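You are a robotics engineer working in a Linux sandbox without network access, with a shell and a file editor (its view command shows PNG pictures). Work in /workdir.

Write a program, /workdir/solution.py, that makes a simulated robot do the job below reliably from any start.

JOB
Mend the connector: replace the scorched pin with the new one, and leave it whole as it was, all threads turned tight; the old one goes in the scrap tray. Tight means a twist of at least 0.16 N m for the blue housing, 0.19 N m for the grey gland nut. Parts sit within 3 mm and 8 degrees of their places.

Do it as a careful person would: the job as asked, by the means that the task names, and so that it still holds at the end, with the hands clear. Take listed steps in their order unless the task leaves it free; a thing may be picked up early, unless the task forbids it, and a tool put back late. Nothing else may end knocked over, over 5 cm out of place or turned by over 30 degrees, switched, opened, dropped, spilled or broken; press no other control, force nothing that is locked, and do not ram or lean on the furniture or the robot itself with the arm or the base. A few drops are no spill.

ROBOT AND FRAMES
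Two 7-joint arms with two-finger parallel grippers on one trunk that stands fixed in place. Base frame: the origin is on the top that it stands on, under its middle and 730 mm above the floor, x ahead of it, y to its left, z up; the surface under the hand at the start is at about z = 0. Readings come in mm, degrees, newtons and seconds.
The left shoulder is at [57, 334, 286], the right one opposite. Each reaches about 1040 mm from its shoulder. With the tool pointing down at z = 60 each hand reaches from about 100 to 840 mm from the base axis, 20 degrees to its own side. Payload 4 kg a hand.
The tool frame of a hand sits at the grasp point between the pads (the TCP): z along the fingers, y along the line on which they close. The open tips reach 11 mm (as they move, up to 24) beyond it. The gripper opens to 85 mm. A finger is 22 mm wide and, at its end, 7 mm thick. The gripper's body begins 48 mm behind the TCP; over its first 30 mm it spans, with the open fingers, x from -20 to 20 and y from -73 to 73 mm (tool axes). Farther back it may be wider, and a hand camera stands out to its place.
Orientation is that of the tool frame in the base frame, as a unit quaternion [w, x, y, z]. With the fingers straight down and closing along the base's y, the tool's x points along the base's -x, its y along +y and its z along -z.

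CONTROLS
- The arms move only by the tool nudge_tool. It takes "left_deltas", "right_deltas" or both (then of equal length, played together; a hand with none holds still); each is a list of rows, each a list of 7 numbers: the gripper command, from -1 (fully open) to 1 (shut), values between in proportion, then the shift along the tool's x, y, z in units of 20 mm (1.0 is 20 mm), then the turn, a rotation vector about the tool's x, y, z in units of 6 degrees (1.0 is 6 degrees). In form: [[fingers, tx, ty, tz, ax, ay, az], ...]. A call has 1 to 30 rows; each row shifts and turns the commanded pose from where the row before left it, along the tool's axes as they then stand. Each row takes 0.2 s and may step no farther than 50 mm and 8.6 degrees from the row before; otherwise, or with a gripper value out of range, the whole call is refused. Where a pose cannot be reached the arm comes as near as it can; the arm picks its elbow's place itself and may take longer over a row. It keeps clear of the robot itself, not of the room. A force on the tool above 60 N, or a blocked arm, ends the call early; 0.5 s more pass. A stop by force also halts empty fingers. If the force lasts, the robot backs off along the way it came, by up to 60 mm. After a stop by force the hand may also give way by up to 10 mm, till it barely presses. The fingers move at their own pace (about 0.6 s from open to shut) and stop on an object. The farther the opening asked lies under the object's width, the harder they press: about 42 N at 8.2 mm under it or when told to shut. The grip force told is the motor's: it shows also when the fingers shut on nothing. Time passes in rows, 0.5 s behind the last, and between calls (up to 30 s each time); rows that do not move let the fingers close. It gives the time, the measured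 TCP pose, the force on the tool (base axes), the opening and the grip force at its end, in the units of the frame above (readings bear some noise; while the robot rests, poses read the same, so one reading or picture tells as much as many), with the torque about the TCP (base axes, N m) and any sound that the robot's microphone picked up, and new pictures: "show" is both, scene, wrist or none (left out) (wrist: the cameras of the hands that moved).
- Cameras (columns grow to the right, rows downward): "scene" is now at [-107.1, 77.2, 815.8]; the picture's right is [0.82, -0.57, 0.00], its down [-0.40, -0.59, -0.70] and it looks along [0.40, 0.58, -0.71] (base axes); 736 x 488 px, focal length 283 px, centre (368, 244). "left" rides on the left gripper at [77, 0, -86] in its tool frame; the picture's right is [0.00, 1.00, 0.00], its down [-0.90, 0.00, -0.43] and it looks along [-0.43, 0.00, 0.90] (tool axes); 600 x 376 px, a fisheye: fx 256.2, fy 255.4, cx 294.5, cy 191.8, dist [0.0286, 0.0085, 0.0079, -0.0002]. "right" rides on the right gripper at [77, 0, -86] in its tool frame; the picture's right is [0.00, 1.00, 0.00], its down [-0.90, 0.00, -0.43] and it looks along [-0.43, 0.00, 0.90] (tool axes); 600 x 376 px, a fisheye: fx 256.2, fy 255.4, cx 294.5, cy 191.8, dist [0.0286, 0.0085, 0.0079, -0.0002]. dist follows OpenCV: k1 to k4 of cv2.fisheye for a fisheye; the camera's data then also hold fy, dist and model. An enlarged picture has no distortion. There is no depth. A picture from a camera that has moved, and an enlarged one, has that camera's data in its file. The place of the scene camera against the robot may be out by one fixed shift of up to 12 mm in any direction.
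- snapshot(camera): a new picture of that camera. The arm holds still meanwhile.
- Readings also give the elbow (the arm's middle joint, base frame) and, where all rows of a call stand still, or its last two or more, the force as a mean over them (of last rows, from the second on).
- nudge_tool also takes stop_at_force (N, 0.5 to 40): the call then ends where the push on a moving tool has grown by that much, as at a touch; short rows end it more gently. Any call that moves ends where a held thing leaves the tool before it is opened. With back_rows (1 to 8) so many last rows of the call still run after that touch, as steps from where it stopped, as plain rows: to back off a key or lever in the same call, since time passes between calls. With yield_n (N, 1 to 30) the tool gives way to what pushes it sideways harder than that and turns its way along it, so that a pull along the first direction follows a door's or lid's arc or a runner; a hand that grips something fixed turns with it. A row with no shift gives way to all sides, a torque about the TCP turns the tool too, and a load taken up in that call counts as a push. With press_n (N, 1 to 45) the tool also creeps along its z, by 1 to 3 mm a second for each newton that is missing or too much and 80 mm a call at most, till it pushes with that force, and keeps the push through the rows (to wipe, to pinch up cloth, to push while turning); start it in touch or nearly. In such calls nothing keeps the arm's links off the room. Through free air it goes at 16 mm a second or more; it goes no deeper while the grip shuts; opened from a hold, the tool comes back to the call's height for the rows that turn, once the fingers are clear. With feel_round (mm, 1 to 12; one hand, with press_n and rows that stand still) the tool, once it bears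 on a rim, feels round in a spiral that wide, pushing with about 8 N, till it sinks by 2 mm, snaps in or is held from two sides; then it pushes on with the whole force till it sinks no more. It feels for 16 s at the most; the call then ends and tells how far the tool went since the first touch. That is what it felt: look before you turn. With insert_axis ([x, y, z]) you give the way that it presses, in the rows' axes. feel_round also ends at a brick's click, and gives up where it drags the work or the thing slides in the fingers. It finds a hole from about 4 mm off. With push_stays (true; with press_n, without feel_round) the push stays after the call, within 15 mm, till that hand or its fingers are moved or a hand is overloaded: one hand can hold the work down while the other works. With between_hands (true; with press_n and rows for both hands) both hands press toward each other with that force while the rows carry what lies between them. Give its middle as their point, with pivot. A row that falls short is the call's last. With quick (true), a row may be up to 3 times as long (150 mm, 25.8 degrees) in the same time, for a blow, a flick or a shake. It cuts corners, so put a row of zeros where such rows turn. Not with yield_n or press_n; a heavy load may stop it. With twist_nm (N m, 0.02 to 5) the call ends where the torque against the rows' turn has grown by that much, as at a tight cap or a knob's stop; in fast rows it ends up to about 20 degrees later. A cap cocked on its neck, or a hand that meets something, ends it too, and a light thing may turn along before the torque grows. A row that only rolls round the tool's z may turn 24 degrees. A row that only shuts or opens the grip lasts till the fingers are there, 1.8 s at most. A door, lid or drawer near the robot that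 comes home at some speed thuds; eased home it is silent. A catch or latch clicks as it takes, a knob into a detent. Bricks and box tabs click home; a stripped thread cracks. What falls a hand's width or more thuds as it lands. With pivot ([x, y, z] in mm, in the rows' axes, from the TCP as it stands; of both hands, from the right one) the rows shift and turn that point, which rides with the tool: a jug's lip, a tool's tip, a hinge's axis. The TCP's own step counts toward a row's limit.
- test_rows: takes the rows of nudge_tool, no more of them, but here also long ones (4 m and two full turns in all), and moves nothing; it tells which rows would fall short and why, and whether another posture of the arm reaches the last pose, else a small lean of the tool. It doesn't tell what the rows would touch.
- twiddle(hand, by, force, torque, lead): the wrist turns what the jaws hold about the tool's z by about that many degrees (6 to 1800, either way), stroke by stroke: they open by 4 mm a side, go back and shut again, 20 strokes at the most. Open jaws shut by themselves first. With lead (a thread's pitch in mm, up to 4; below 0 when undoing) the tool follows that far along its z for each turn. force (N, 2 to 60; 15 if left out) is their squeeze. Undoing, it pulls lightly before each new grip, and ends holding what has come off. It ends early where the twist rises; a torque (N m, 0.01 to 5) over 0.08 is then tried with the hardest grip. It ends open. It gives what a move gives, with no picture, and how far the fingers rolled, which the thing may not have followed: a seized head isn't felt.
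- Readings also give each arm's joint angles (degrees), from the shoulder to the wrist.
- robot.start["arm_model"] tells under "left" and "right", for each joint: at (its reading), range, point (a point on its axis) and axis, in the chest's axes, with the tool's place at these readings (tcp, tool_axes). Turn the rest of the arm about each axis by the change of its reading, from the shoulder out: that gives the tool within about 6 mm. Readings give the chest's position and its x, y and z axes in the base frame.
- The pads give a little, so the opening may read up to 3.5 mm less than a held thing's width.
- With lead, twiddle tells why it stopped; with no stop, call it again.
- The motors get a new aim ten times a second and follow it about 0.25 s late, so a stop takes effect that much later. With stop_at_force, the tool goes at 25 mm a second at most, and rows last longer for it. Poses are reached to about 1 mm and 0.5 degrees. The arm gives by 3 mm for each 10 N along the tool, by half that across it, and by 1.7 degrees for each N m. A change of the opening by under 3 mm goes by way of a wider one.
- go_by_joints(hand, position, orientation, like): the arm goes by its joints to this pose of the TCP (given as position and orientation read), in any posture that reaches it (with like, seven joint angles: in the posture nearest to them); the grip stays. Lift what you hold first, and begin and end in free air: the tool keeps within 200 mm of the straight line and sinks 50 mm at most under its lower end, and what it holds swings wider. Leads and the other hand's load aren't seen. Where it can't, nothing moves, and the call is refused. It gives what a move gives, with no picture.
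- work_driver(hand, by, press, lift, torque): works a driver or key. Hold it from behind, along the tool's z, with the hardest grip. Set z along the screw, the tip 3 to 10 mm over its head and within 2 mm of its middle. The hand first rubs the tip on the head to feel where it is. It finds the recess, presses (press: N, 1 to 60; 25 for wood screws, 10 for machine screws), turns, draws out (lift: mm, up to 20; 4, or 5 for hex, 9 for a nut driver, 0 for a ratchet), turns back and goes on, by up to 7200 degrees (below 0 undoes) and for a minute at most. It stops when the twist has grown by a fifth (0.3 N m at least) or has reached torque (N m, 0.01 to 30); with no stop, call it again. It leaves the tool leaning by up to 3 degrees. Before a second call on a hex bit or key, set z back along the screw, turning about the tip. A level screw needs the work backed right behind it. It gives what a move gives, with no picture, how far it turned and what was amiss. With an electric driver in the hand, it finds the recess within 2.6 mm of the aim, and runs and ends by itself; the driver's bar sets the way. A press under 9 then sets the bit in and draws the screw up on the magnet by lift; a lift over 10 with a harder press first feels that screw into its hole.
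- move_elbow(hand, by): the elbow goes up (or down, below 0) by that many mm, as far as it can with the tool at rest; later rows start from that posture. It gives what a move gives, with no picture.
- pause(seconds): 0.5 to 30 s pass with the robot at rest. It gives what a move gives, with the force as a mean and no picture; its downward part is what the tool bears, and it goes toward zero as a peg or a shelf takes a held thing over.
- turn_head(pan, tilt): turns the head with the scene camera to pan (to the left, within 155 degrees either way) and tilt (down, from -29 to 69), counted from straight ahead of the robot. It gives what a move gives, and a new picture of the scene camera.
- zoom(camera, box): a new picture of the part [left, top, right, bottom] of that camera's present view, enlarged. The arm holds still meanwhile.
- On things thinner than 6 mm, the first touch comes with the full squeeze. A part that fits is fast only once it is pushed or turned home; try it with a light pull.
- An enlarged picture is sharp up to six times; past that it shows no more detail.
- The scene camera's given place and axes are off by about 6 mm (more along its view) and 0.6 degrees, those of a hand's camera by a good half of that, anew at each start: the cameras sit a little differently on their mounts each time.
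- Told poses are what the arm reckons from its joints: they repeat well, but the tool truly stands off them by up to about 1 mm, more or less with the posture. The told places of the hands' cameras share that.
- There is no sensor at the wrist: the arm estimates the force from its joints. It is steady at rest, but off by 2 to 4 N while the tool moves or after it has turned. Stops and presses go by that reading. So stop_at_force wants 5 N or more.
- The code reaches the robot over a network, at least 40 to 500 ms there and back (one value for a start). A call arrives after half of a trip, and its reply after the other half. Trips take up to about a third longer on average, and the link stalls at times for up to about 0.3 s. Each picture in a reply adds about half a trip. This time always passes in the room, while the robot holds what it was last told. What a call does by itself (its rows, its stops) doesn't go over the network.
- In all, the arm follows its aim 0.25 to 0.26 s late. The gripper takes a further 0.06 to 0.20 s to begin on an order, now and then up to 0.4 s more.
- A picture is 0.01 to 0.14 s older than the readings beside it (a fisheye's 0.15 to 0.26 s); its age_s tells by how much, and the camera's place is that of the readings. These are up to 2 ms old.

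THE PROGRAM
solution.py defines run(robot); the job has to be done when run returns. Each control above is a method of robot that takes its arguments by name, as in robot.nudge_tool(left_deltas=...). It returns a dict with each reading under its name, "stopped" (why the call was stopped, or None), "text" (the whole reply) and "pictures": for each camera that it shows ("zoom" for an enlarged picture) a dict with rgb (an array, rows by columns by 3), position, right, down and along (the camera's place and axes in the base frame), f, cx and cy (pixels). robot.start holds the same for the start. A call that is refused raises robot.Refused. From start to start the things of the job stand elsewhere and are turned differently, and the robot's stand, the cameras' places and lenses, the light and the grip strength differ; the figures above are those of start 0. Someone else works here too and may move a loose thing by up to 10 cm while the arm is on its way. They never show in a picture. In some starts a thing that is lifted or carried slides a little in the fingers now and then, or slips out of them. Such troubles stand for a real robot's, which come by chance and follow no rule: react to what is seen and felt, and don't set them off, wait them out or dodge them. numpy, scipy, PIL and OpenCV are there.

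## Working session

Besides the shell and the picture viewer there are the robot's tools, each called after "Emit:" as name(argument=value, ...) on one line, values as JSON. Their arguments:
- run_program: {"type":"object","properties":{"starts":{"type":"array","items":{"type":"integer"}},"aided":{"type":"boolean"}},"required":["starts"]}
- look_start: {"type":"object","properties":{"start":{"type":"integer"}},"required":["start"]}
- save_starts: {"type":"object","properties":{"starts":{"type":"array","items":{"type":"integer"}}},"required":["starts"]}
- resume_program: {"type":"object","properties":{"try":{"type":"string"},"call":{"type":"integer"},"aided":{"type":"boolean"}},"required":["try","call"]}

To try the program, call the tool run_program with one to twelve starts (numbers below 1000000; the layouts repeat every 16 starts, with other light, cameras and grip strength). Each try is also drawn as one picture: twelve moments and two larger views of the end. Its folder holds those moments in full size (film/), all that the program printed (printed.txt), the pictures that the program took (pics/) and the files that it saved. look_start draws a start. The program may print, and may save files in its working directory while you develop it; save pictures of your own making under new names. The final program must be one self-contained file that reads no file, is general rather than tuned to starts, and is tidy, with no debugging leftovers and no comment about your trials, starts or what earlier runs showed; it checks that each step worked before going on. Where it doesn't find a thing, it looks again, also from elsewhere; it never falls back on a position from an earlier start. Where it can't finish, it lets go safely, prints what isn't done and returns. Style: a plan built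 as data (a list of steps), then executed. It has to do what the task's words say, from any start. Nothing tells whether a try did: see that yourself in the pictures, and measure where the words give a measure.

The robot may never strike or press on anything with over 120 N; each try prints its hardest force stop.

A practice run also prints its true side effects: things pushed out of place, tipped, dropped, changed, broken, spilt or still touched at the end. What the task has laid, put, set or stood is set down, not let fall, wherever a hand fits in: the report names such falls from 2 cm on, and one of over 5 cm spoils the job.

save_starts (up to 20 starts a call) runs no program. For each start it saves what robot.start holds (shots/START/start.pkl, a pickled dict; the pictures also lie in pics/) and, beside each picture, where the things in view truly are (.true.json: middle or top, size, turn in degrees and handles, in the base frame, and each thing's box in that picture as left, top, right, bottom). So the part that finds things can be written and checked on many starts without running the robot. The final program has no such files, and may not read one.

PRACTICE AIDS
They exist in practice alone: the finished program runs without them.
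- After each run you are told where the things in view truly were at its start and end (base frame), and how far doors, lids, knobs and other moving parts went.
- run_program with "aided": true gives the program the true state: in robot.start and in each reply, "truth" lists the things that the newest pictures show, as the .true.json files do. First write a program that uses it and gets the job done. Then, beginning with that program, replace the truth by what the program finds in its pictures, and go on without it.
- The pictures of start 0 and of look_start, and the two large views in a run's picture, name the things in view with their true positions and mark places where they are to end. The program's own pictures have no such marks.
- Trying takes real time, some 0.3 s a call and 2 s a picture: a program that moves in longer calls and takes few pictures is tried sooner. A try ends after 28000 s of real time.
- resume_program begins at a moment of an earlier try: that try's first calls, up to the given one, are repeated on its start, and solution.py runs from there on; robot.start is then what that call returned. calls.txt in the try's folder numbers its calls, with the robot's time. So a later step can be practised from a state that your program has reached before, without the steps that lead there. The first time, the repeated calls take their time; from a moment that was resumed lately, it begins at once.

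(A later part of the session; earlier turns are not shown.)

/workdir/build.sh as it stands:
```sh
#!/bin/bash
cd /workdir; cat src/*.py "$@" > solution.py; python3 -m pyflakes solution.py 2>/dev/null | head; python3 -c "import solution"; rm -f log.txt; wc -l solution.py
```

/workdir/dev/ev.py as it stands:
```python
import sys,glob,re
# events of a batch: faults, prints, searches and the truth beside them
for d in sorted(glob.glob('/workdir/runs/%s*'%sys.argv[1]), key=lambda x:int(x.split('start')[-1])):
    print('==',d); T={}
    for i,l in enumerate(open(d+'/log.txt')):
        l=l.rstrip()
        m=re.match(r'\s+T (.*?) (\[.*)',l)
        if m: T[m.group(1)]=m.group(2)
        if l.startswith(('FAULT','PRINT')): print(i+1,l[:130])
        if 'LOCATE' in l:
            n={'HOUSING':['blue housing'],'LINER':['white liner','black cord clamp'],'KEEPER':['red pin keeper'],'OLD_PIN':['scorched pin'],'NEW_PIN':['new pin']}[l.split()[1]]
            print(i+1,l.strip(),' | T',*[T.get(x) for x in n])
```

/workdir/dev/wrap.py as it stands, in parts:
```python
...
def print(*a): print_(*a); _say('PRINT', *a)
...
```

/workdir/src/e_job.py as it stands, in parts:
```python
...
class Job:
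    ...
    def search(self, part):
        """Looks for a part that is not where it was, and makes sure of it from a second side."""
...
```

```bash
cd /workdir && python3 dev/ev.py 032 | cut -c1-200 | grep -v "start10" | head -50; n=$(grep -n "held thing left" runs/032_start9/log.txt | head -1 | cut -d: -f1); sed -n "$((n-22)),$((n+8))p" runs/032_start9/log.txt | cut -c1-230
```

```text
== /workdir/runs/032_start9
193 FAULT slip ('new pin', False) 67 [-3.8, -1.9, 0.0] 0
197 PRINT put in the new pin: the new pin slipped out of the fingers
237 LOCATE NEW_PIN q=0.92 mid=[336.4, 390.7, 45.8] lean=86 way=-121  | T [336.0, 392.0, 45.0] 151.0 86 [35.0, 55.0]
288 PRINT put in the new pin: the new pin had to be laid down for a better grip
313 LOCATE NEW_PIN q=0.94 mid=[610.5, 657.4, 16.3] lean=86 way=-92  | T [610.0, 659.0, 15.0] 180.0 86 [6.0, 24.0]
333 PRINT put in the new pin: stopped in row 1 (left hand): the held thing left the tool; the commanded pose is now the measured one
335 PRINT   the new pin slipped out of the fingers
361 LOCATE NEW_PIN q=0.94 mid=[610.3, 656.3, 16.8] lean=86 way=-92  | T [610.0, 657.0, 15.0] 180.0 86 [6.0, 24.0]
665 PRINT The connector is mended and the scorched pin lies in the scrap tray.
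191 FAULT slip ('new pin', False) 70 [7.9, -4.2, 0.0] 0
195 PRINT put in the new pin: the new pin slipped out of the fingers
242 LOCATE NEW_PIN q=0.76 mid=[295.7, 452.4, 13.8] lean=86 way=-131  | T [296.0, 451.0, 15.0] -42.0 86 [6.0, 24.0]
243 PRINT put in the new pin: the new pin lies where the hand cannot get at it
278 LOCATE NEW_PIN q=0.75 mid=[295.9, 452.5, 13.5] lean=86 way=-131  | T [296.0, 451.0, 15.0] -42.0 86 [6.0, 24.0]
279 PRINT put in the new pin: the new pin lies where the hand cannot get at it
316 LOCATE NEW_PIN q=0.75 mid=[295.6, 452.1, 13.0] lean=86 way=-131  | T [296.0, 451.0, 15.0] -42.0 86 [6.0, 24.0]
317 PRINT put in the new pin: the new pin lies where the hand cannot get at it
352 LOCATE NEW_PIN q=0.75 mid=[295.7, 451.9, 12.0] lean=86 way=-131  | T [296.0, 451.0, 15.0] -42.0 86 [6.0, 24.0]
353 PRINT put in the new pin: the new pin lies where the hand cannot get at it
388 LOCATE NEW_PIN q=0.74 mid=[295.8, 452.1, 12.7] lean=86 way=-131  | T [296.0, 451.0, 15.0] -42.0 86 [6.0, 24.0]
389 PRINT put in the new pin: the new pin lies where the hand cannot get at it
426 LOCATE NEW_PIN q=0.75 mid=[295.8, 452.6, 13.6] lean=86 way=-131  | T [296.0, 451.0, 15.0] -42.0 86 [6.0, 24.0]
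427 PRINT put in the new pin: the new pin lies where the hand cannot get at it
464 LOCATE NEW_PIN q=0.75 mid=[295.7, 452.7, 12.8] lean=86 way=-131  | T [296.0, 451.0, 15.0] -42.0 86 [6.0, 24.0]
465 PRINT put in the new pin: the new pin lies where the hand cannot get at it
498 LOCATE NEW_PIN q=0.76 mid=[295.6, 452.1, 11.6] lean=86 way=-131  | T [296.0, 451.0, 15.0] -42.0 86 [6.0, 24.0]
499 PRINT put in the new pin: the new pin lies where the hand cannot get at it
534 LOCATE NEW_PIN q=0.77 mid=[295.6, 452.2, 12.0] lean=86 way=-131  | T [296.0, 451.0, 15.0] -42.0 86 [6.0, 24.0]
535 PRINT put in the new pin: the new pin lies where the hand cannot get at it
538 PRINT Not done: put in the new pin; put back the pin keeper; put back the liner with the cord clamp; put back the housing; screw t
== /workdir/runs/032_start11
189 FAULT slip ('new pin', False) 52 [-0.0, 1.8, 0.0] 0
192 PRINT put in the new pin: the new pin slipped out of the fingers
203 LOCATE NEW_PIN q=0.92 mid=[352.8, 424.6, 43.9] lean=0 way=-22  | T None
411 PRINT The connector is mended and the scorched pin lies in the scrap tray.
== /workdir/runs/032_start12
191 FAULT slip ('new pin', False) 68 [1.6, -6.1, 0.0] 0
195 PRINT put in the new pin: the new pin slipped out of the fingers
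242 LOCATE NEW_PIN q=0.90 mid=[335.3, 465.6, 15.5] lean=86 way=61  | T [335.0, 467.0, 15.0] -34.0 86 [5.0, 25.0]
243 PRINT put in the new pin: the new pin lies where the hand cannot get at it
292 LOCATE NEW_PIN q=0.92 mid=[335.2, 465.6, 15.1] lean=87 way=61  | T [335.0, 467.0, 15.0] -34.0 86 [5.0, 25.0]
293 PRINT put in the new pin: the new pin lies where the hand cannot get at it
342 LOCATE NEW_PIN q=0.91 mid=[335.2, 466.0, 16.2] lean=85 way=61  | T [335.0, 467.0, 15.0] -34.0 86 [5.0, 25.0]
367 PRINT put in the new pin: the new pin had to be laid down for a better grip
392 LOCATE NEW_PIN q=0.91 mid=[511.8, 734.7, 15.6] lean=86 way=90  | T [512.0, 736.0, 15.0] -4.0 86 [5.0, 26.0]
414 PRINT put in the new pin: the arm fell short
646 PRINT The connector is mended and the scorched pin lies in the scrap tray.
      fit NEW_PIN x2 q=0.94 at=[611.3, 688.3, 14.0] yaw=-91.3 lean=86.1 hand=[22.4, -20.8, 209.8]
#207 move<fly_over<overview<search<install t=345 p=[610.4, 657.7, 223.4] yaw=-57 pit=0.1 f=[1.0, -2.0, -0.0] w=85.2 j=[-22, 51, 24, -84] 
#208 look<search<install zoom 
   LOCATE NEW_PIN q=0.94 mid=[610.5, 657.4, 16.3] lean=86 way=-92
#209 reaches<fallen_grips<grasp_fallen<take<insta test_rows every row is in reach
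#210 reaches<fallen_grips<grasp_fallen<take<insta test_rows every row is in reach
#211 reaches<fallen_grips<grasp_fallen<take<insta test_rows every row is in reach
#212 reaches<fallen_grips<grasp_fallen<take<insta test_rows every row is in reach
#213 fingers<grasp_fallen<take<install t=347 p=[610.4, 657.7, 223.5] yaw=-57 pit=0.1 f=[1.0, -2.0, -0.0] w=21.6 j=[-22, 51, 24, -84] 
#214 move<fly_over<grasp_fallen<take<install t=354 p=[609.2, 624.8, 139.5] yaw=-270 pit=-24.9 f=[-1.0, -1.0, -0.0] w=22.0 j=[-16, 45, 0, 91] 
#215 move<fly_over<grasp_fallen<take<install t=355 p=[609.5, 625.4, 137.5] yaw=88 pit=-25.2 f=[-0.0, -1.0, 1.0] w=21.6 j=[-16, 45, 0, 91] 
#216 feel<lower<grasp_fallen<take<install t=360 p=[609.4, 625.4, 45.9] yaw=88 pit=-25.2 f=[-1.0, -1.0, 1.0] w=22.0 j=[-15, 53, 2, 85] 
#217 settle<grasp_fallen<take<install t=361 p=[609.5, 625.4, 46.3] yaw=88 pit=-25.2 f=[-1.0, -1.0, -0.0] w=21.6 j=[-15, 53, 2, 85] 
#218 settle<grasp_fallen<take<install t=362 p=[609.4, 624.2, 46.9] yaw=88 pit=-25.2 f=[-2.0, 0.0, 0.0] w=21.6 j=[-15, 53, 2, 85] 
#219 feel<grasp_fallen<take<install t=364 p=[610.0, 623.9, 37.0] yaw=88 pit=-25.1 f=[1.0, -1.0, 2.0] w=22.0 j=[-15, 54, 2, 84] stopped in row 7 (left hand): the force on the tool changed by as much as was asked
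#220 move<grasp_fallen<take<install t=365 p=[609.4, 624.9, 37.0] yaw=88 pit=-25.2 f=[0.0, -0.0, 0.0] w=21.6 j=[-15, 53, 2, 84] 
#221 fingers<close_on<grasp_fallen<take<install t=367 p=[609.9, 625.3, 37.1] yaw=88 pit=-25.1 f=[1.0, -2.0, 0.0] w=8.8 j=[-15, 54, 2, 85] 
      T new pin [610.0, 657.0, 15.0] 180.0 86 [6.0, 24.0]
#222 feel<take<install t=368 p=[609.3, 625.5, 50.7] yaw=88 pit=-25.2 f=[0.0, -0.0, -1.0] w=8.8 j=[-15, 52, 2, 85] 
#223 look<check_hold<take<install zoom 
      fit NEW_PIN x31 q=0.60 at=[611.7, 691.0, 12.3] yaw=-91.0 lean=79.2 hand=[-42.9, -0.9, 63.1]
#224 reaches<slanted_yaw<put<install test_rows every row is in reach
#225 move<fly_over<put<install t=371 p=[609.3, 625.5, 50.4] yaw=88 pit=-25.2 f=[1.0, -1.0, 1.0] w=0.0 j=[-15, 52, 2, 85] stopped in row 1 (left hand): the held thing left the tool
PRINT put in the new pin: stopped in row 1 (left hand): the held thing left the tool; the commanded pose is now the measured one
#226 check_grip<recover t=373 p=[609.4, 625.4, 50.6] yaw=88 pit=-25.2 f=[0.0, -1.0, 0.0] w=0.0 j=[-15, 52, 2, 85] 
PRINT   the new pin slipped out of the fingers
#227 feel<recover t=377 p=[609.4, 625.7, 138.9] yaw=88 pit=-25.2 f=[-1.0, 0.0, -2.0] w=0.0 j=[-17, 45, 0, 91] 
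#228 feel<rise<overview<search<install t=381 p=[608.8, 626.7, 226.7] yaw=88 pit=-25.1 f=[-0.0, -0.0, -0.0] w=0.0 j=[-18, 40, -2, 97] 
#229 move<fly_over<overview<search<install t=384 p=[608.7, 626.6, 226.0] yaw=88 pit=0.1 f=[2.0, 0.0, 2.0] w=0.0 j=[-33, 48, -12, 115] 
#230 move<fly_over<overview<search<install t=388 p=[610.3, 661.6, 226.0] yaw=-137 pit=-0.1 f=[-1.0, 3.0, 2.0] w=0.0 j=[-26, 51, 13, -7] 
#231 fingers<overview<search<install t=390 p=[610.3, 661.5, 226.0] yaw=-137 pit=-0.1 f=[-0.0, 2.0, 2.0] w=84.8 j=[-26, 51, 13, -7] 
```

```bash
cd /workdir && sed -i 's/^_SLIP = .*/_SLIP = dict(p=.55, low=15, high=60, kick=1.5, only=None)/' dev/faults.py; ./build.sh dev/wrap.py dev/faults.py
```

```text
1592 solution.py
```

Emit:
run_program(starts=[0,1,2,3,13,14], aided=true)

```text
start 0: the program ran to its end; ended at 957 s after 519 calls; force stops 0; side effects: none; picture: runs/033_start0/film.png
truly, at the start (base frame, mm): new pin middle [354.0, 495.0, 43.0], turned -135.0 degrees; blue shroud middle [399.0, 619.0, 49.0], turned -135.0 degrees; blue housing middle [400.0, 619.0, 105.0], turned -135.0 degrees; grey gland nut middle [400.0, 619.0, 143.0], turned -135.0 degrees; scrap top [251.0, 541.0, 14.0], turned -135.0 degrees; switch bar leaflet middle [513.0, -32.0, 133.0], turned -135.0 degrees; white face plate middle [332.0, -7.0, 15.0], turned -135.0 degrees; frame rest middle [410.0, 71.0, 5.0], turned -135.0 degrees; grey back box middle [347.0, 134.0, 13.0], turned -135.0 degrees; black grid middle [488.0, 148.0, 15.0], turned -135.0 degrees; cream dimmer knob middle [247.0, 0.0, 8.0], turned -135.0 degrees; red rocker middle [209.0, 39.0, 6.0], turned -135.0 degrees; scrap tray middle [251.0, 541.0, 21.0], turned -135.0 degrees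; orange lens middle [205.0, -42.0, 7.0], turned -135.0 degrees; blue rocker middle [166.0, -4.0, 6.0], turned -135.0 degrees; red switch module middle [481.0, 254.0, 13.0], turned -135.0 degrees
truly, at the end (base frame, mm): new pin middle [403.0, 630.0, 63.0], turned -125.0 degrees; blue pin middle [387.0, 615.0, 63.0], turned -136.0 degrees; green pin middle [408.0, 609.0, 63.0], turned -136.0 degrees; red pin keeper middle [400.0, 618.0, 92.0], turned -139.0 degrees; black cord clamp middle [400.0, 618.0, 119.0], turned -111.0 degrees; blue shroud middle [399.0, 618.0, 49.0], turned -136.0 degrees; blue housing middle [399.0, 618.0, 105.0], turned 155.0 degrees; grey gland nut middle [399.0, 618.0, 143.0], turned 155.0 degrees; scorched pin middle [251.0, 542.0, 19.0], turned 161.0 degrees; scrap top [251.0, 540.0, 14.0], turned -135.0 degrees; steel holder middle [399.0, 618.0, 28.0], turned -136.0 degrees; repair work board middle [400.0, 618.0, 20.0], turned -135.0 degrees; switch bar leaflet middle [513.0, -32.0, 133.0], turned -135.0 degrees; white face plate middle [332.0, -7.0, 15.0], turned -135.0 degrees; black skirt ring middle [509.0, 502.0, 14.0], turned -135.0 degrees; frame rest middle [410.0, 71.0, 5.0], turned -135.0 degrees
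FAULT slip ('liner', True) 57
set aside the liner with the cord clamp: the liner slipped out of the fingers
set aside the liner with the cord clamp: the liner cannot be measured
set aside the liner with the cord clamp: the liner cannot be measured
FAULT slip ('keeper', True) 32
set aside the pin keeper: the keeper slipped out of the fingers
FAULT slip ('scorched pin', True) 51
lay the scorched pin in the scrap tray: the scorched pin slipped out of the fingers
FAULT slip ('new pin', False) 57
put in the new pin: the new pin slipped out of the fingers
FAULT slip ('liner', False) 50
put back the liner with the cord clamp: the liner slipped out of the fingers
The connector is mended and the scorched pin lies in the scrap tray.

start 1: the program ran to its end; ended at 552 s after 310 calls; force stops 0; side effects: none; picture: runs/033_start1/film.png
truly, at the start (base frame, mm): new pin middle [354.0, 424.0, 43.0], turned -135.0 degrees; black cord clamp middle [400.0, 548.0, 119.0], turned -135.0 degrees; blue shroud middle [399.0, 548.0, 49.0], turned -135.0 degrees; blue housing middle [400.0, 548.0, 105.0], turned -135.0 degrees; grey gland nut middle [400.0, 548.0, 143.0], turned -135.0 degrees; scrap top [251.0, 470.0, 14.0], turned -135.0 degrees; steel holder middle [400.0, 548.0, 28.0], turned -135.0 degrees; repair work board middle [400.0, 548.0, 20.0], turned -135.0 degrees; scrap tray middle [251.0, 470.0, 21.0], turned -135.0 degrees; black skirt ring middle [509.0, 431.0, 14.0], turned -135.0 degrees; brass lamp shell middle [460.0, 382.0, 13.0], turned -135.0 degrees; blue switch module middle [417.0, 332.0, 13.0], turned -135.0 degrees; switch bar leaflet middle [513.0, -103.0, 133.0], turned -135.0 degrees; grey back box middle [346.0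, 64.0, 13.0], turned -135.0 degrees; white outlet module middle [375.0, 290.0, 11.0], turned -135.0 degrees; black skirt ring middle [562.0, 378.0, 14.0], turned -135.0 degrees
truly, at the end (base frame, mm): new pin middle [403.0, 559.0, 63.0], turned -109.0 degrees; blue pin middle [387.0, 544.0, 63.0], turned -137.0 degrees; green pin middle [408.0, 537.0, 63.0], turned -137.0 degrees; red pin keeper middle [400.0, 546.0, 92.0], turned -138.0 degrees; black cord clamp middle [400.0, 547.0, 119.0], turned -137.0 degrees; blue shroud middle [399.0, 547.0, 49.0], turned -136.0 degrees; blue housing middle [399.0, 547.0, 105.0], turned 53.0 degrees; grey gland nut middle [399.0, 547.0, 143.0], turned 53.0 degrees; scorched pin middle [252.0, 470.0, 19.0], turned 160.0 degrees; scrap top [251.0, 470.0, 14.0], turned -135.0 degrees; steel holder middle [399.0, 547.0, 28.0], turned -136.0 degrees; repair work board middle [399.0, 548.0, 20.0], turned -135.0 degrees; black skirt ring middle [509.0, 431.0, 14.0], turned -135.0 degrees; scrap tray middle [251.0, 470.0, 21.0], turned -135.0 degrees; brass lamp shell middle [460.0, 382.0, 13.0], turned -135.0 degrees; blue switch module middle [417.0, 332.0, 13.0], turned -135.0 degrees
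FAULT slip ('housing', True) 44
unscrew the housing and set it aside: the housing slipped out of the fingers
FAULT slip ('scorched pin', True) 39
lay the scorched pin in the scrap tray: the scorched pin slipped out of the fingers
FAULT slip ('new pin', False) 43
put in the new pin: the new pin slipped out of the fingers
The connector is mended and the scorched pin lies in the scrap tray.

start 2: the program ran to its end; ended at 607 s after 335 calls; force stops 0; side effects: none; picture: runs/033_start2/film.png
truly, at the start (base frame, mm): new pin middle [354.0, 495.0, 43.0], turned -135.0 degrees; blue shroud middle [399.0, 619.0, 49.0], turned -135.0 degrees; blue housing middle [400.0, 619.0, 105.0], turned -135.0 degrees; grey gland nut middle [400.0, 619.0, 143.0], turned -135.0 degrees; scrap top [251.0, 541.0, 14.0], turned -135.0 degrees; switch bar leaflet middle [513.0, -32.0, 133.0], turned -135.0 degrees; frame rest middle [410.0, 71.0, 5.0], turned -135.0 degrees; white face plate middle [332.0, -7.0, 15.0], turned -135.0 degrees; black grid middle [488.0, 148.0, 15.0], turned -135.0 degrees; steel holder middle [400.0, 619.0, 28.0], turned -135.0 degrees; grey back box middle [347.0, 134.0, 13.0], turned -135.0 degrees; scrap tray middle [251.0, 541.0, 21.0], turned -135.0 degrees; repair work board middle [400.0, 619.0, 20.0], turned -135.0 degrees; brass lamp shell middle [460.0, 452.0, 13.0], turned -135.0 degrees; blue switch module middle [417.0, 403.0, 13.0], turned -135.0 degrees; black skirt ring middle [509.0, 502.0, 14.0], turned -135.0 degrees
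truly, at the end (base frame, mm): new pin middle [403.0, 631.0, 63.0], turned -141.0 degrees; blue pin middle [387.0, 615.0, 63.0], turned -134.0 degrees; green pin middle [409.0, 609.0, 63.0], turned -135.0 degrees; red pin keeper middle [400.0, 618.0, 92.0], turned -135.0 degrees; black cord clamp middle [400.0, 618.0, 119.0], turned -136.0 degrees; blue shroud middle [399.0, 619.0, 49.0], turned -135.0 degrees; blue housing middle [400.0, 619.0, 105.0], turned 51.0 degrees; grey gland nut middle [400.0, 619.0, 143.0], turned 51.0 degrees; scorched pin middle [251.0, 544.0, 19.0], turned 150.0 degrees; scrap top [251.0, 540.0, 14.0], turned -135.0 degrees; steel holder middle [400.0, 619.0, 28.0], turned -135.0 degrees; repair work board middle [399.0, 618.0, 20.0], turned -135.0 degrees; switch bar leaflet middle [513.0, -32.0, 133.0], turned -135.0 degrees; black skirt ring middle [509.0, 502.0, 14.0], turned -135.0 degrees; scrap tray middle [251.0, 540.0, 21.0], turned -135.0 degrees; brass lamp shell middle [460.0, 452.0, 13.0], turned -135.0 degrees
FAULT slip ('housing', True) 35
unscrew the housing and set it aside: the housing slipped out of the fingers
FAULT slip ('keeper', True) 47
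set aside the pin keeper: the keeper slipped out of the fingers
FAULT slip ('new pin', False) 49
put in the new pin: the new pin slipped out of the fingers
FAULT slip ('housing', False) 46
put back the housing: the housing slipped out of the fingers
The connector is mended and the scorched pin lies in the scrap tray.

start 3: the program ran to its end; ended at 572 s after 318 calls; force stops 0; side effects: none; picture: runs/033_start3/film.png
truly, at the start (base frame, mm): new pin middle [354.0, 424.0, 43.0], turned -135.0 degrees; black cord clamp middle [400.0, 548.0, 119.0], turned -135.0 degrees; blue shroud middle [399.0, 548.0, 49.0], turned -135.0 degrees; blue housing middle [400.0, 548.0, 105.0], turned -135.0 degrees; grey gland nut middle [400.0, 548.0, 143.0], turned -135.0 degrees; scrap top [251.0, 470.0, 14.0], turned -135.0 degrees; switch bar leaflet middle [513.0, -103.0, 133.0], turned -135.0 degrees; grey back box middle [346.0, 64.0, 13.0], turned -135.0 degrees; frame rest middle [410.0, 0.0, 5.0], turned -135.0 degrees; black grid middle [488.0, 78.0, 15.0], turned -135.0 degrees; steel holder middle [400.0, 548.0, 28.0], turned -135.0 degrees; black skirt ring middle [509.0, 431.0, 14.0], turned -135.0 degrees; white face plate middle [332.0, -78.0, 15.0], turned -135.0 degrees; brass lamp shell middle [460.0, 382.0, 13.0], turned -135.0 degrees; repair work board middle [400.0, 548.0, 20.0], turned -135.0 degrees; blue switch module middle [417.0, 332.0, 13.0], turned -135.0 degrees
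truly, at the end (base frame, mm): new pin middle [404.0, 560.0, 63.0], turned -138.0 degrees; blue pin middle [387.0, 545.0, 63.0], turned -139.0 degrees; green pin middle [408.0, 538.0, 63.0], turned -138.0 degrees; red pin keeper middle [400.0, 547.0, 92.0], turned -140.0 degrees; black cord clamp middle [400.0, 548.0, 119.0], turned -93.0 degrees; blue shroud middle [400.0, 548.0, 49.0], turned -139.0 degrees; blue housing middle [400.0, 548.0, 105.0], turned 148.0 degrees; grey gland nut middle [400.0, 548.0, 143.0], turned 148.0 degrees; scorched pin middle [251.0, 471.0, 19.0], turned 145.0 degrees; scrap top [251.0, 470.0, 14.0], turned -135.0 degrees; steel holder middle [400.0, 548.0, 28.0], turned -139.0 degrees; repair work board middle [400.0, 548.0, 20.0], turned -135.0 degrees; black skirt ring middle [509.0, 431.0, 14.0], turned -135.0 degrees; scrap tray middle [251.0, 470.0, 21.0], turned -135.0 degrees; brass lamp shell middle [460.0, 382.0, 13.0], turned -135.0 degrees; switch bar leaflet middle [513.0, -103.0, 133.0], turned -135.0 degrees
FAULT slip ('liner', True) 27
set aside the liner with the cord clamp: the liner slipped out of the fingers
FAULT slip ('keeper', True) 27
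set aside the pin keeper: the keeper slipped out of the fingers
FAULT slip ('scorched pin', True) 26
lay the scorched pin in the scrap tray: the scorched pin slipped out of the fingers
FAULT slip ('housing', False) 43
put back the housing: the housing slipped out of the fingers
The connector is mended and the scorched pin lies in the scrap tray.

start 13: the program ran to its end; ended at 517 s after 285 calls; force stops 0; side effects: none; picture: runs/033_start13/film.png
truly, at the start (base frame, mm): new pin middle [354.0, 424.0, 43.0], turned -135.0 degrees; black cord clamp middle [400.0, 548.0, 119.0], turned -135.0 degrees; blue shroud middle [399.0, 548.0, 49.0], turned -135.0 degrees; blue housing middle [400.0, 548.0, 105.0], turned -135.0 degrees; grey gland nut middle [400.0, 548.0, 143.0], turned -135.0 degrees; scrap top [258.0, 445.0, 14.0], turned 47.0 degrees; switch bar leaflet middle [513.0, -103.0, 133.0], turned -135.0 degrees; grey back box middle [346.0, 64.0, 13.0], turned -135.0 degrees; frame rest middle [410.0, 0.0, 5.0], turned -135.0 degrees; black grid middle [488.0, 78.0, 15.0], turned -135.0 degrees; white face plate middle [332.0, -78.0, 15.0], turned -135.0 degrees; cream dimmer knob middle [247.0, -71.0, 8.0], turned -135.0 degrees; red switch module middle [481.0, 184.0, 13.0], turned -135.0 degrees; red rocker middle [209.0, -32.0, 6.0], turned -135.0 degrees; grey dimmer module middle [428.0, 237.0, 14.0], turned -135.0 degrees; orange lens middle [205.0, -113.0, 7.0], turned -135.0 degrees
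truly, at the end (base frame, mm): new pin middle [404.0, 560.0, 63.0], turned -137.0 degrees; blue pin middle [387.0, 545.0, 63.0], turned -137.0 degrees; green pin middle [409.0, 539.0, 63.0], turned -137.0 degrees; black cord clamp middle [401.0, 549.0, 119.0], turned -167.0 degrees; blue shroud middle [400.0, 548.0, 49.0], turned -137.0 degrees; blue housing middle [400.0, 548.0, 105.0], turned 149.0 degrees; grey gland nut middle [400.0, 548.0, 143.0], turned 149.0 degrees; scorched pin middle [259.0, 446.0, 19.0], turned 155.0 degrees; scrap top [258.0, 444.0, 14.0], turned 47.0 degrees; steel holder middle [400.0, 548.0, 28.0], turned -137.0 degrees; switch bar leaflet middle [513.0, -103.0, 133.0], turned -135.0 degrees; grey back box middle [346.0, 64.0, 13.0], turned -135.0 degrees; repair work board middle [400.0, 548.0, 20.0], turned -135.0 degrees; frame rest middle [410.0, 0.0, 5.0], turned -135.0 degrees; black grid middle [488.0, 78.0, 15.0], turned -135.0 degrees; white face plate middle [332.0, -78.0, 15.0], turned -135.0 degrees
FAULT slip ('liner', False) 55
put back the liner with the cord clamp: the liner slipped out of the fingers
FAULT slip ('housing', False) 60
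put back the housing: the housing slipped out of the fingers
The connector is mended and the scorched pin lies in the scrap tray.

start 14: the program ran to its end; ended at 597 s after 334 calls; force stops 0; side effects: none; picture: runs/033_start14/film.png
truly, at the start (base frame, mm): new pin middle [389.0, 460.0, 43.0], turned -135.0 degrees; blue shroud middle [435.0, 584.0, 49.0], turned -135.0 degrees; blue housing middle [435.0, 583.0, 105.0], turned -135.0 degrees; grey gland nut middle [435.0, 583.0, 143.0], turned -135.0 degrees; scrap top [286.0, 506.0, 14.0], turned -135.0 degrees; switch bar leaflet middle [549.0, -68.0, 133.0], turned -135.0 degrees; white face plate middle [368.0, -42.0, 15.0], turned -135.0 degrees; grey back box middle [382.0, 99.0, 13.0], turned -135.0 degrees; frame rest middle [445.0, 35.0, 5.0], turned -135.0 degrees; cream dimmer knob middle [283.0, -35.0, 8.0], turned -135.0 degrees; red rocker middle [244.0, 4.0, 6.0], turned -135.0 degrees; orange lens middle [240.0, -78.0, 7.0], turned -135.0 degrees; black grid middle [523.0, 113.0, 15.0], turned -135.0 degrees; blue rocker middle [202.0, -39.0, 6.0], turned -135.0 degrees; blue terminal strip middle [173.0, 18.0, 8.0], turned -135.0 degrees; red terminal strip middle [138.0, 53.0, 8.0], turned -135.0 degrees
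truly, at the end (base frame, mm): new pin middle [438.0, 594.0, 63.0], turned -134.0 degrees; blue pin middle [422.0, 579.0, 63.0], turned -136.0 degrees; green pin middle [443.0, 573.0, 63.0], turned -136.0 degrees; white liner middle [435.0, 582.0, 98.0], turned 120.0 degrees; black cord clamp middle [435.0, 582.0, 119.0], turned 120.0 degrees; blue shroud middle [434.0, 583.0, 49.0], turned -136.0 degrees; blue housing middle [435.0, 583.0, 105.0], turned 151.0 degrees; grey gland nut middle [435.0, 583.0, 143.0], turned 151.0 degrees; scorched pin middle [288.0, 507.0, 19.0], turned 160.0 degrees; scrap top [285.0, 504.0, 14.0], turned -135.0 degrees; steel holder middle [435.0, 583.0, 28.0], turned -136.0 degrees; switch bar leaflet middle [549.0, -68.0, 133.0], turned -135.0 degrees; white face plate middle [368.0, -42.0, 15.0], turned -135.0 degrees; repair work board middle [435.0, 583.0, 20.0], turned -135.0 degrees; grey back box middle [382.0, 99.0, 13.0], turned -135.0 degrees; frame rest middle [445.0, 35.0, 5.0], turned -135.0 degrees
FAULT slip ('liner', True) 57
set aside the liner with the cord clamp: the liner slipped out of the fingers
FAULT slip ('keeper', True) 45
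set aside the pin keeper: the keeper slipped out of the fingers
FAULT slip ('new pin', False) 22
put in the new pin: the new pin slipped out of the fingers
FAULT slip ('keeper', False) 46
put back the pin keeper: the keeper slipped out of the fingers
FAULT slip ('housing', False) 16
put back the housing: the housing slipped out of the fingers
The connector is mended and the scorched pin lies in the scrap tray.
```

```bash
cd /workdir && python3 dev/ev.py 033 | cut -c1-230 | head -42; n=$(grep -n "FAULT" runs/033_start0/log.txt | head -1 | cut -d: -f1); sed -n "$((n)),$((n+75))p" runs/033_start0/log.txt | grep -v "look<sight" | cut -c1-200
```

```text
== /workdir/runs/033_start0
91 FAULT slip ('liner', True) 57 [0.6, -0.2, 0.0] 0
96 PRINT set aside the liner with the cord clamp: the liner slipped out of the fingers
106 LOCATE LINER q=0.86 mid=[396.5, 617.8, 106.3] lean=2 way=167  | T [398.0, 617.0, 98.0] -139.0 0 [83.0, 113.0] [397.0, 618.0, 119.0] -138.0 0 [109.0, 128.0]
132 LOCATE LINER q=0.84 mid=[396.3, 617.9, 106.6] lean=2 way=173  | T [398.0, 617.0, 98.0] -139.0 0 [83.0, 113.0] [397.0, 618.0, 119.0] -138.0 0 [109.0, 128.0]
158 LOCATE LINER q=0.81 mid=[396.8, 617.9, 106.5] lean=3 way=172  | T [398.0, 617.0, 98.0] -139.0 0 [83.0, 113.0] [397.0, 618.0, 119.0] -138.0 0 [109.0, 128.0]
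184 LOCATE LINER q=0.84 mid=[396.7, 617.9, 106.2] lean=2 way=153  | T [398.0, 617.0, 98.0] -139.0 0 [83.0, 113.0] [397.0, 618.0, 119.0] -138.0 0 [109.0, 128.0]
203 PRINT set aside the liner with the cord clamp: the liner cannot be measured
212 LOCATE LINER q=0.84 mid=[396.5, 617.8, 106.2] lean=2 way=167  | T [398.0, 617.0, 98.0] -139.0 0 [83.0, 113.0] [397.0, 618.0, 119.0] -138.0 0 [109.0, 128.0]
238 LOCATE LINER q=0.83 mid=[396.4, 618.0, 106.1] lean=2 way=154  | T [398.0, 617.0, 98.0] -139.0 0 [83.0, 113.0] [397.0, 618.0, 119.0] -138.0 0 [109.0, 128.0]
264 LOCATE LINER q=0.82 mid=[396.4, 617.7, 106.0] lean=2 way=169  | T [398.0, 617.0, 98.0] -139.0 0 [83.0, 113.0] [397.0, 618.0, 119.0] -138.0 0 [109.0, 128.0]
290 LOCATE LINER q=0.83 mid=[396.4, 617.8, 105.8] lean=2 way=171  | T [398.0, 617.0, 98.0] -139.0 0 [83.0, 113.0] [397.0, 618.0, 119.0] -138.0 0 [109.0, 128.0]
309 PRINT set aside the liner with the cord clamp: the liner cannot be measured
318 LOCATE LINER q=0.81 mid=[396.6, 618.1, 106.4] lean=2 way=164  | T [398.0, 617.0, 98.0] -139.0 0 [83.0, 113.0] [397.0, 618.0, 119.0] -138.0 0 [109.0, 128.0]
344 LOCATE LINER q=0.78 mid=[396.6, 617.9, 106.8] lean=2 way=154  | T [398.0, 617.0, 98.0] -139.0 0 [83.0, 113.0] [397.0, 618.0, 119.0] -138.0 0 [109.0, 128.0]
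395 FAULT slip ('keeper', True) 32 [0.3, -0.1, 0.0] 0
398 PRINT set aside the pin keeper: the keeper slipped out of the fingers
409 LOCATE KEEPER q=0.90 mid=[398.8, 617.9, 92.7] lean=0 way=-153  | T None
451 FAULT slip ('scorched pin', True) 51 [-0.2, -0.8, 0.0] 0
454 PRINT lay the scorched pin in the scrap tray: the scorched pin slipped out of the fingers
465 LOCATE OLD_PIN q=0.95 mid=[402.4, 631.2, 65.5] lean=0 way=133  | T None
507 FAULT slip ('new pin', False) 57 [-0.0, -0.3, 0.0] 0
511 PRINT put in the new pin: the new pin slipped out of the fingers
524 LOCATE NEW_PIN q=0.89 mid=[352.8, 495.1, 44.2] lean=0 way=-152  | T [353.0, 495.0, 43.0] -124.0 0 [12.0, 74.0]
595 FAULT slip ('liner', False) 50 [0.8, 0.0, 0.0] 0
600 PRINT put back the liner with the cord clamp: the liner slipped out of the fingers
620 LOCATE LINER q=0.78 mid=[431.3, 722.6, 34.2] lean=2 way=-62  | T [432.0, 723.0, 25.0] -159.0 0 [10.0, 40.0] [432.0, 722.0, 46.0] -159.0 0 [36.0, 55.0]
641 LOCATE LINER q=0.77 mid=[431.3, 722.8, 34.4] lean=2 way=-60  | T [432.0, 723.0, 25.0] -159.0 0 [10.0, 40.0] [432.0, 722.0, 46.0] -159.0 0 [36.0, 55.0]
771 PRINT The connector is mended and the scorched pin lies in the scrap tray.
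== /workdir/runs/033_start1
58 FAULT slip ('housing', True) 44 [-0.0, 0.0, 0.0] 0
62 PRINT unscrew the housing and set it aside: the housing slipped out of the fingers
73 LOCATE HOUSING q=0.83 mid=[399.4, 547.5, 115.7] lean=1 way=157  | T [400.0, 548.0, 111.0] -76.0 0 [72.0, 150.0]
186 FAULT slip ('scorched pin', True) 39 [0.0, 0.0, 0.0] 0
189 PRINT lay the scorched pin in the scrap tray: the scorched pin slipped out of the fingers
200 LOCATE OLD_PIN q=0.95 mid=[402.5, 559.9, 64.5] lean=1 way=143  | T None
241 FAULT slip ('new pin', False) 43 [-0.1, -0.1, 0.0] 0
245 PRINT put in the new pin: the new pin slipped out of the fingers
256 LOCATE NEW_PIN q=0.78 mid=[354.2, 423.8, 45.1] lean=2 way=-133  | T [354.0, 424.0, 43.0] -109.0 0 [12.0, 74.0]
461 PRINT The connector is mended and the scorched pin lies in the scrap tray.
== /workdir/runs/033_start2
60 FAULT slip ('housing', True) 35 [-0.0, 0.0, 0.0] 0
FAULT slip ('liner', True) 57 [0.6, -0.2, 0.0] 0
      T white liner [398.0, 617.0, 98.0] -139.0 0 [83.0, 113.0]
      T black cord clamp [397.0, 618.0, 119.0] -138.0 0 [109.0, 128.0]
#67 feel<take<park t=146 p=[398.5, 618.6, 191.6] yaw=-131 pit=-0.1 f=[-3.0, -0.0, 1.0] w=0.0 j=[-51, 26, -15, -16] 
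#68 check_grip<take<park t=148 p=[398.5, 618.6, 191.6] yaw=-131 pit=-0.1 f=[-3.0, -1.0, 1.0] w=0.0 j=[-51, 26, -15, -16] 
PRINT set aside the liner with the cord clamp: the liner slipped out of the fingers
#69 feel<recover t=149 p=[398.6, 618.3, 196.4] yaw=-131 pit=0.0 f=[4.0, 0.0, -1.0] w=0.0 j=[-51, 25, -15, -16] 
#70 feel<rise<overview<search<park t=151 p=[398.8, 618.4, 224.1] yaw=-131 pit=0.0 f=[-2.0, -0.0, 0.0] w=0.0 j=[-52, 24, -17, -16] 
#71 fingers<overview<search<park t=152 p=[398.7, 618.4, 224.2] yaw=-131 pit=0.0 f=[-2.0, -1.0, 0.0] w=85.2 j=[-52, 24, -17, -16] 
   SUSPECTS LINER 8 [397.0, 617.0, 106.0] L0 w0 | [399.0, 621.0, 118.0] L0 w0 | [399.0, 624.0, 130.0] L0 w0 | [404.0, 624.0, 142.0] L0 w0 0s
      fit LINER x2 q=0.85 at=[397.1, 617.5, 83.1] yaw=-0.0 lean=1.9 hand=[-0.7, -1.2, 141.0]
#74 move<fly_over<overview<search<park t=156 p=[396.5, 617.9, 224.4] yaw=-51 pit=-0.0 f=[-1.0, 2.0, 1.0] w=85.2 j=[-40, 22, 0, -88] 
#75 look<search<park zoom 
   LOCATE LINER q=0.86 mid=[396.5, 617.8, 106.3] lean=2 way=167
#76 move<fly_over<hover<grasp<take t=160 p=[397.7, 617.8, 159.7] yaw=-130 pit=-0.1 f=[-2.0, 1.0, 1.0] w=85.2 j=[-53, 28, -18, -18] 
#77 fingers<hover<grasp<take<park t=161 p=[397.6, 617.9, 159.7] yaw=-130 pit=-0.1 f=[-2.0, 1.0, 1.0] w=62.3 j=[-53, 28, -18, -18] 
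#78 look<remeasure<hover<grasp<take<park zoom 
      fit BASE x1 q=0.87 at=[398.8, 618.6, 10.1] yaw=49.1 lean=0.0 hand=[2.5, -1.3, 149.8]
      fit LINER x2 q=0.60 at=[397.1, 618.0, 83.8] yaw=-0.0 lean=0.0 hand=[0.7, -1.8, 76.1]
#79 feel<rise<overview<find_base<hover t=165 p=[397.5, 617.4, 218.8] yaw=-130 pit=-0.1 f=[0.0, -2.0, -2.0] w=62.3 j=[-53, 24, -18, -16] 
#80 fingers<overview<find_base<hover<grasp t=166 p=[397.4, 617.4, 218.9] yaw=-131 pit=-0.1 f=[0.0, -2.0, 0.0] w=85.2 j=[-54, 24, -19, -16] 
#81 look<find_base<hover<grasp<take<park zoom 
#82 look<find_base<hover<grasp<take<park zoom 
      fit mix x13 q=0.59 at=[398.7, 618.7, 10.1] yaw=89.1 lean=0.0 hand=[2.9, -1.2, 209.0]
#83 move<fly_over<overview<find_base<hover t=172 p=[399.4, 618.6, 219.1] yaw=-41 pit=-0.3 f=[-1.0, 0.0, -1.0] w=85.2 j=[-39, 23, 2, -97] 
#84 look<find_base<hover<grasp<take<park zoom 
#85 look<find_base<hover<grasp<take<park zoom 
      fit mix x13 q=0.43 at=[398.3, 619.2, 10.1] yaw=89.1 lean=0.0 hand=[2.7, -0.7, 208.9]
#86 move<fly_over<overview<find_base<hover t=181 p=[398.9, 618.1, 218.6] yaw=-220 pit=0.0 f=[-0.0, 0.0, -2.0] w=85.2 j=[-67, 29, -41, 62] 
#87 look<find_base<hover<grasp<take<park zoom 
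#88 look<find_base<hover<grasp<take<park zoom 
      fit mix x13 q=0.61 at=[398.7, 618.9, 10.1] yaw=97.1 lean=0.0 hand=[-0.4, -1.7, 208.4]
#89 move<fly_over<overview<search<hover t=188 p=[398.8, 617.3, 218.8] yaw=-130 pit=0.3 f=[0.0, -1.0, -1.0] w=85.2 j=[-53, 24, -18, -16] 
   SUSPECTS LINER 8 [395.0, 617.0, 106.0] L0 w0 | [399.0, 622.0, 118.0] L0 w0 | [402.0, 622.0, 130.0] L0 w0 | [404.0, 624.0, 142.0] L0 w0 0s
      fit LINER x2 q=0.85 at=[396.8, 617.7, 83.3] yaw=-0.0 lean=1.9 hand=[-0.7, -2.5, 135.7]
#92 move<fly_over<overview<search<hover t=192 p=[395.8, 617.8, 218.9] yaw=-51 pit=-0.0 f=[-0.0, -0.0, 0.0] w=85.2 j=[-40, 22, 0, -88] 
#93 look<search<hover<grasp<take<park zoom 
   LOCATE LINER q=0.84 mid=[396.3, 617.9, 106.6] lean=2 way=173
#94 move<fly_over<hover<grasp<take t=196 p=[397.4, 617.5, 160.1] yaw=-130 pit=0.0 f=[-0.0, 0.0, -1.0] w=85.2 j=[-53, 28, -18, -19] 
#95 fingers<hover<grasp<take<park t=197 p=[397.4, 617.5, 160.1] yaw=-130 pit=0.0 f=[-0.0, 1.0, -1.0] w=62.3 j=[-53, 28, -18, -19] 
#96 look<remeasure<hover<grasp<take<park zoom 
      fit BASE x1 q=0.90 at=[398.5, 618.3, 10.1] yaw=97.1 lean=0.0 hand=[2.2, -0.4, 150.2]
      fit LINER x2 q=0.61 at=[396.8, 617.8, 84.2] yaw=-0.0 lean=0.0 hand=[0.7, -1.3, 76.1]
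#97 feel<rise<overview<find_base<hover t=201 p=[397.2, 617.5, 219.3] yaw=-130 pit=0.0 f=[1.0, -2.0, 1.0] w=62.3 j=[-54, 24, -20, -17] 
#98 fingers<overview<find_base<hover<grasp t=202 p=[397.3, 617.6, 219.5] yaw=-130 pit=0.0 f=[1.0, -2.0, 1.0] w=85.2 j=[-54, 24, -20, -17] 
#99 look<find_base<hover<grasp<take<park zoom 
#100 look<find_base<hover<grasp<take<park zoom 
      fit mix x13 q=0.58 at=[398.9, 618.4, 10.1] yaw=81.1 lean=0.0 hand=[2.5, -0.7, 209.5]
#101 move<fly_over<overview<find_base<hover t=208 p=[398.5, 618.1, 219.2] yaw=-41 pit=-0.3 f=[1.0, -1.0, 1.0] w=85.2 j=[-40, 22, 0, -98] 
#102 look<find_base<hover<grasp<take<park zoom 
#103 look<find_base<hover<grasp<take<park zoom 
      fit mix x13 q=0.52 at=[397.0, 617.5, 10.1] yaw=89.1 lean=0.0 hand=[2.0, -2.2, 209.1]
#104 move<fly_over<overview<find_base<hover t=218 p=[398.5, 617.6, 218.6] yaw=-220 pit=-0.1 f=[1.0, -2.0, 1.0] w=85.2 j=[-68, 29, -42, 61] 
#105 look<find_base<hover<grasp<take<park zoom 
#106 look<find_base<hover<grasp<take<park zoom 
      fit mix x13 q=0.61 at=[399.0, 618.8, 10.1] yaw=113.1 lean=0.0 hand=[-0.1, -1.6, 208.7]
#107 move<fly_over<overview<search<hover t=224 p=[397.6, 617.3, 219.3] yaw=-130 pit=0.1 f=[-0.0, -3.0, 1.0] w=85.2 j=[-55, 24, -20, -17] 
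   SUSPECTS LINER 8 [395.0, 617.0, 106.0] L0 w0 | [400.0, 622.0, 118.0] L0 w0 | [402.0, 622.0, 130.0] L0 w0 | [404.0, 624.0, 142.0] L0 w0 0s
      fit LINER x2 q=0.86 at=[397.2, 617.7, 83.0] yaw=-0.0 lean=1.9 hand=[0.6, -2.4, 136.2]
#110 move<fly_over<overview<search<hover t=228 p=[396.7, 617.5, 219.2] yaw=-50 pit=-0.4 f=[2.0, -2.0, 2.0] w=85.2 j=[-42, 22, -2, -89] 
#111 look<search<hover<grasp<take<park zoom 
   LOCATE LINER q=0.81 mid=[396.8, 617.9, 106.5] lean=3 way=172
#112 move<fly_over<hover<grasp<take t=232 p=[397.9, 617.8, 159.5] yaw=-130 pit=-0.1 f=[-0.0, -2.0, -0.0] w=85.2 j=[-54, 29, -20, -20] 
#113 fingers<hover<grasp<take<park t=233 p=[397.9, 617.8, 159.4] yaw=-130 pit=-0.1 f=[-0.0, -2.0, 0.0] w=62.3 j=[-54, 29, -20, -20] 
#114 look<remeasure<hover<grasp<take<park zoom 
      fit BASE x1 q=0.87 at=[398.5, 618.5, 10.2] yaw=113.1 lean=0.0 hand=[2.1, -1.1, 149.3]
      fit LINER x2 q=0.60 at=[396.9, 618.0, 84.1] yaw=-0.0 lean=0.0 hand=[0.5, -1.7, 75.3]
#115 feel<rise<overview<find_base<hover t=237 p=[398.1, 617.2, 218.7] yaw=-130 pit=0.1 f=[-0.0, -1.0, -0.0] w=62.3 j=[-55, 24, -20, -17] 
#116 fingers<overview<find_base<hover<grasp t=238 p=[397.2, 617.6, 218.4] yaw=-130 pit=0.1 f=[0.0, 1.0, -0.0] w=85.2 j=[-55, 24, -20, -17] 
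#117 look<find_base<hover<grasp<take<park zoom 
```

```bash
cd /workdir && cat > dev/qstat.py <<'E'
import sys,glob,re,collections,numpy as np
Q=collections.defaultdict(list)
for b in sys.argv[1:]:
  for d in glob.glob('/workdir/runs/%s_*'%b):
    step=caller=''; trouble=False
    for l in open(d+'/log.txt'):
        if l.startswith('STEP'): step=l[5:].strip(); trouble=False
        if l.startswith(('FAULT','PRINT')): trouble=True
        m=re.match(r'#\d+ (\S+)',l)
        if m: caller='<'.join(m.group(1).split('<')[1:3])
        m=re.search(r'fit (\w+) x(\d+) q=([\d.]+)',l)
        if m and not trouble: Q[(step[:26],caller,m.group(1))].append((float(m.group(3)),d.split('/')[-1]))
for k,v in Q.items():
    q=np.array([x[0] for x in v])
    print(f'{k[0]:27s}{k[1]:24s}{k[2]:9s} n={len(q):3d} min={q.min():.2f} p10={np.percentile(q,10):.2f} med={np.median(q):.2f}', min(v)[1])
E
python3 dev/qstat.py 025 026 027 028 029 030 031 032 033
```

```text
find the connector         find_connector          HOUSING   n= 46 min=0.92 p10=0.95 med=0.98 028_start5
find the tray, the new pin remeasure<survey        NEW_PIN   n= 47 min=0.61 p10=0.92 med=0.94 025_start17
unscrew the housing and se remeasure<hover         HOUSING   n= 46 min=0.85 p10=0.89 med=0.92 025_start28
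unscrew the housing and se check_hold<take         HOUSING   n= 32 min=0.90 p10=0.92 med=0.95 025_start25
unscrew the housing and se check_hold<put          HOUSING   n= 64 min=0.86 p10=0.89 med=0.93 030_start7
unscrew the housing and se remeasure<put           HOUSING   n= 32 min=0.85 p10=0.90 med=0.97 029_start1
set aside the liner with t remeasure<hover         BASE      n= 44 min=0.21 p10=0.90 med=0.93 027_start3
set aside the liner with t remeasure<hover         LINER     n= 42 min=0.67 p10=0.86 med=0.92 025_start20
set aside the liner with t check_hold<take         LINER     n= 31 min=0.86 p10=0.90 med=0.93 025_start24
set aside the liner with t check_hold<put          LINER     n= 62 min=0.87 p10=0.90 med=0.94 033_start13
set aside the liner with t remeasure<put           LINER     n= 31 min=0.92 p10=0.93 med=0.95 025_start21
tell which pin is scorched tell_pins               mix       n= 42 min=0.77 p10=0.88 med=0.94 031_start9
set aside the pin keeper   remeasure<hover         BASE      n= 42 min=0.84 p10=0.88 med=0.93 025_start25
set aside the pin keeper   remeasure<hover         KEEPER    n= 42 min=0.91 p10=0.94 med=0.96 027_start1
set aside the pin keeper   check_hold<take         KEEPER    n= 30 min=0.87 p10=0.95 med=0.97 025_start29
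set aside the pin keeper   check_hold<put          KEEPER    n= 60 min=0.83 p10=0.95 med=0.97 025_start24
set aside the pin keeper   remeasure<put           KEEPER    n= 30 min=0.94 p10=0.96 med=0.97 025_start21
lay the scorched pin in th remeasure<hover         BASE      n= 42 min=0.71 p10=0.81 med=0.87 033_start14
lay the scorched pin in th remeasure<hover         OLD_PIN   n= 42 min=0.95 p10=0.96 med=0.97 025_start25
lay the scorched pin in th check_hold<take         OLD_PIN   n= 27 min=0.78 p10=0.95 med=0.96 025_start17
lay the scorched pin in th check_hold<scrap        OLD_PIN   n= 27 min=0.79 p10=0.96 med=0.98 025_start17
put in the new pin         remeasure<hover         NEW_PIN   n= 42 min=0.90 p10=0.92 med=0.94 025_start22
put in the new pin         check_hold<take         NEW_PIN   n= 14 min=0.92 p10=0.93 med=0.94 033_start3
put in the new pin         check_hold<put          NEW_PIN   n= 28 min=0.88 p10=0.92 med=0.95 025_start22
put in the new pin         check_hold<put          BASE      n= 14 min=0.84 p10=0.86 med=0.93 025_start22
put in the new pin         remeasure<put           BASE      n= 14 min=0.80 p10=0.85 med=0.93 033_start3
put in the new pin         remeasure<put           NEW_PIN   n= 14 min=0.97 p10=0.98 med=0.98 025_start24
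put back the pin keeper    remeasure<hover         KEEPER    n= 30 min=0.94 p10=0.95 med=0.97 032_start12
put back the pin keeper    check_hold<take         KEEPER    n= 24 min=0.94 p10=0.95 med=0.97 030_start6
put back the pin keeper    check_hold<put          KEEPER    n= 50 min=0.91 p10=0.94 med=0.97 033_start1
put back the pin keeper    check_hold<put          BASE      n= 25 min=0.80 p10=0.82 med=0.91 025_start16
put back the pin keeper    remeasure<put           BASE      n= 24 min=0.78 p10=0.83 med=0.89 025_start24
put back the pin keeper    remeasure<put           KEEPER    n= 24 min=0.92 p10=0.93 med=0.95 030_start6
put back the liner with th remeasure<hover         LINER     n= 30 min=0.80 p10=0.86 med=0.88 028_start8
put back the liner with th check_hold<take         LINER     n= 23 min=0.88 p10=0.90 med=0.93 025_start29
put back the liner with th check_hold<put          LINER     n= 58 min=0.89 p10=0.90 med=0.94 025_start24
put back the liner with th check_hold<put          BASE      n= 29 min=0.73 p10=0.81 med=0.87 033_start2
put back the liner with th remeasure<put           BASE      n= 23 min=0.80 p10=0.89 med=0.93 033_start2
put back the liner with th remeasure<put           LINER     n= 23 min=0.89 p10=0.90 med=0.93 025_start25
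put back the housing       remeasure<hover         HOUSING   n= 30 min=0.84 p10=0.88 med=0.94 029_start1
put back the housing       check_hold<take         HOUSING   n= 21 min=0.89 p10=0.89 med=0.93 025_start16
put back the housing       check_hold<put          HOUSING   n= 42 min=0.83 p10=0.85 med=0.93 025_start20
put back the housing       check_hold<put          BASE      n= 21 min=0.73 p10=0.76 med=0.79 033_start0
put back the housing       remeasure<put           HOUSING   n= 21 min=0.87 p10=0.90 med=0.94 029_start1
screw the housing tight    remeasure<hover         HOUSING   n= 60 min=0.83 p10=0.87 med=0.90 027_start4
screw the gland nut tight  remeasure<hover         HOUSING   n= 60 min=0.81 p10=0.85 med=0.88 025_start28
set aside the liner with t find_base<hover         mix       n=  2 min=0.88 p10=0.88 med=0.89 027_start2
set aside the liner with t search<hover            LINER     n=  2 min=0.81 p10=0.81 med=0.82 027_start2
```

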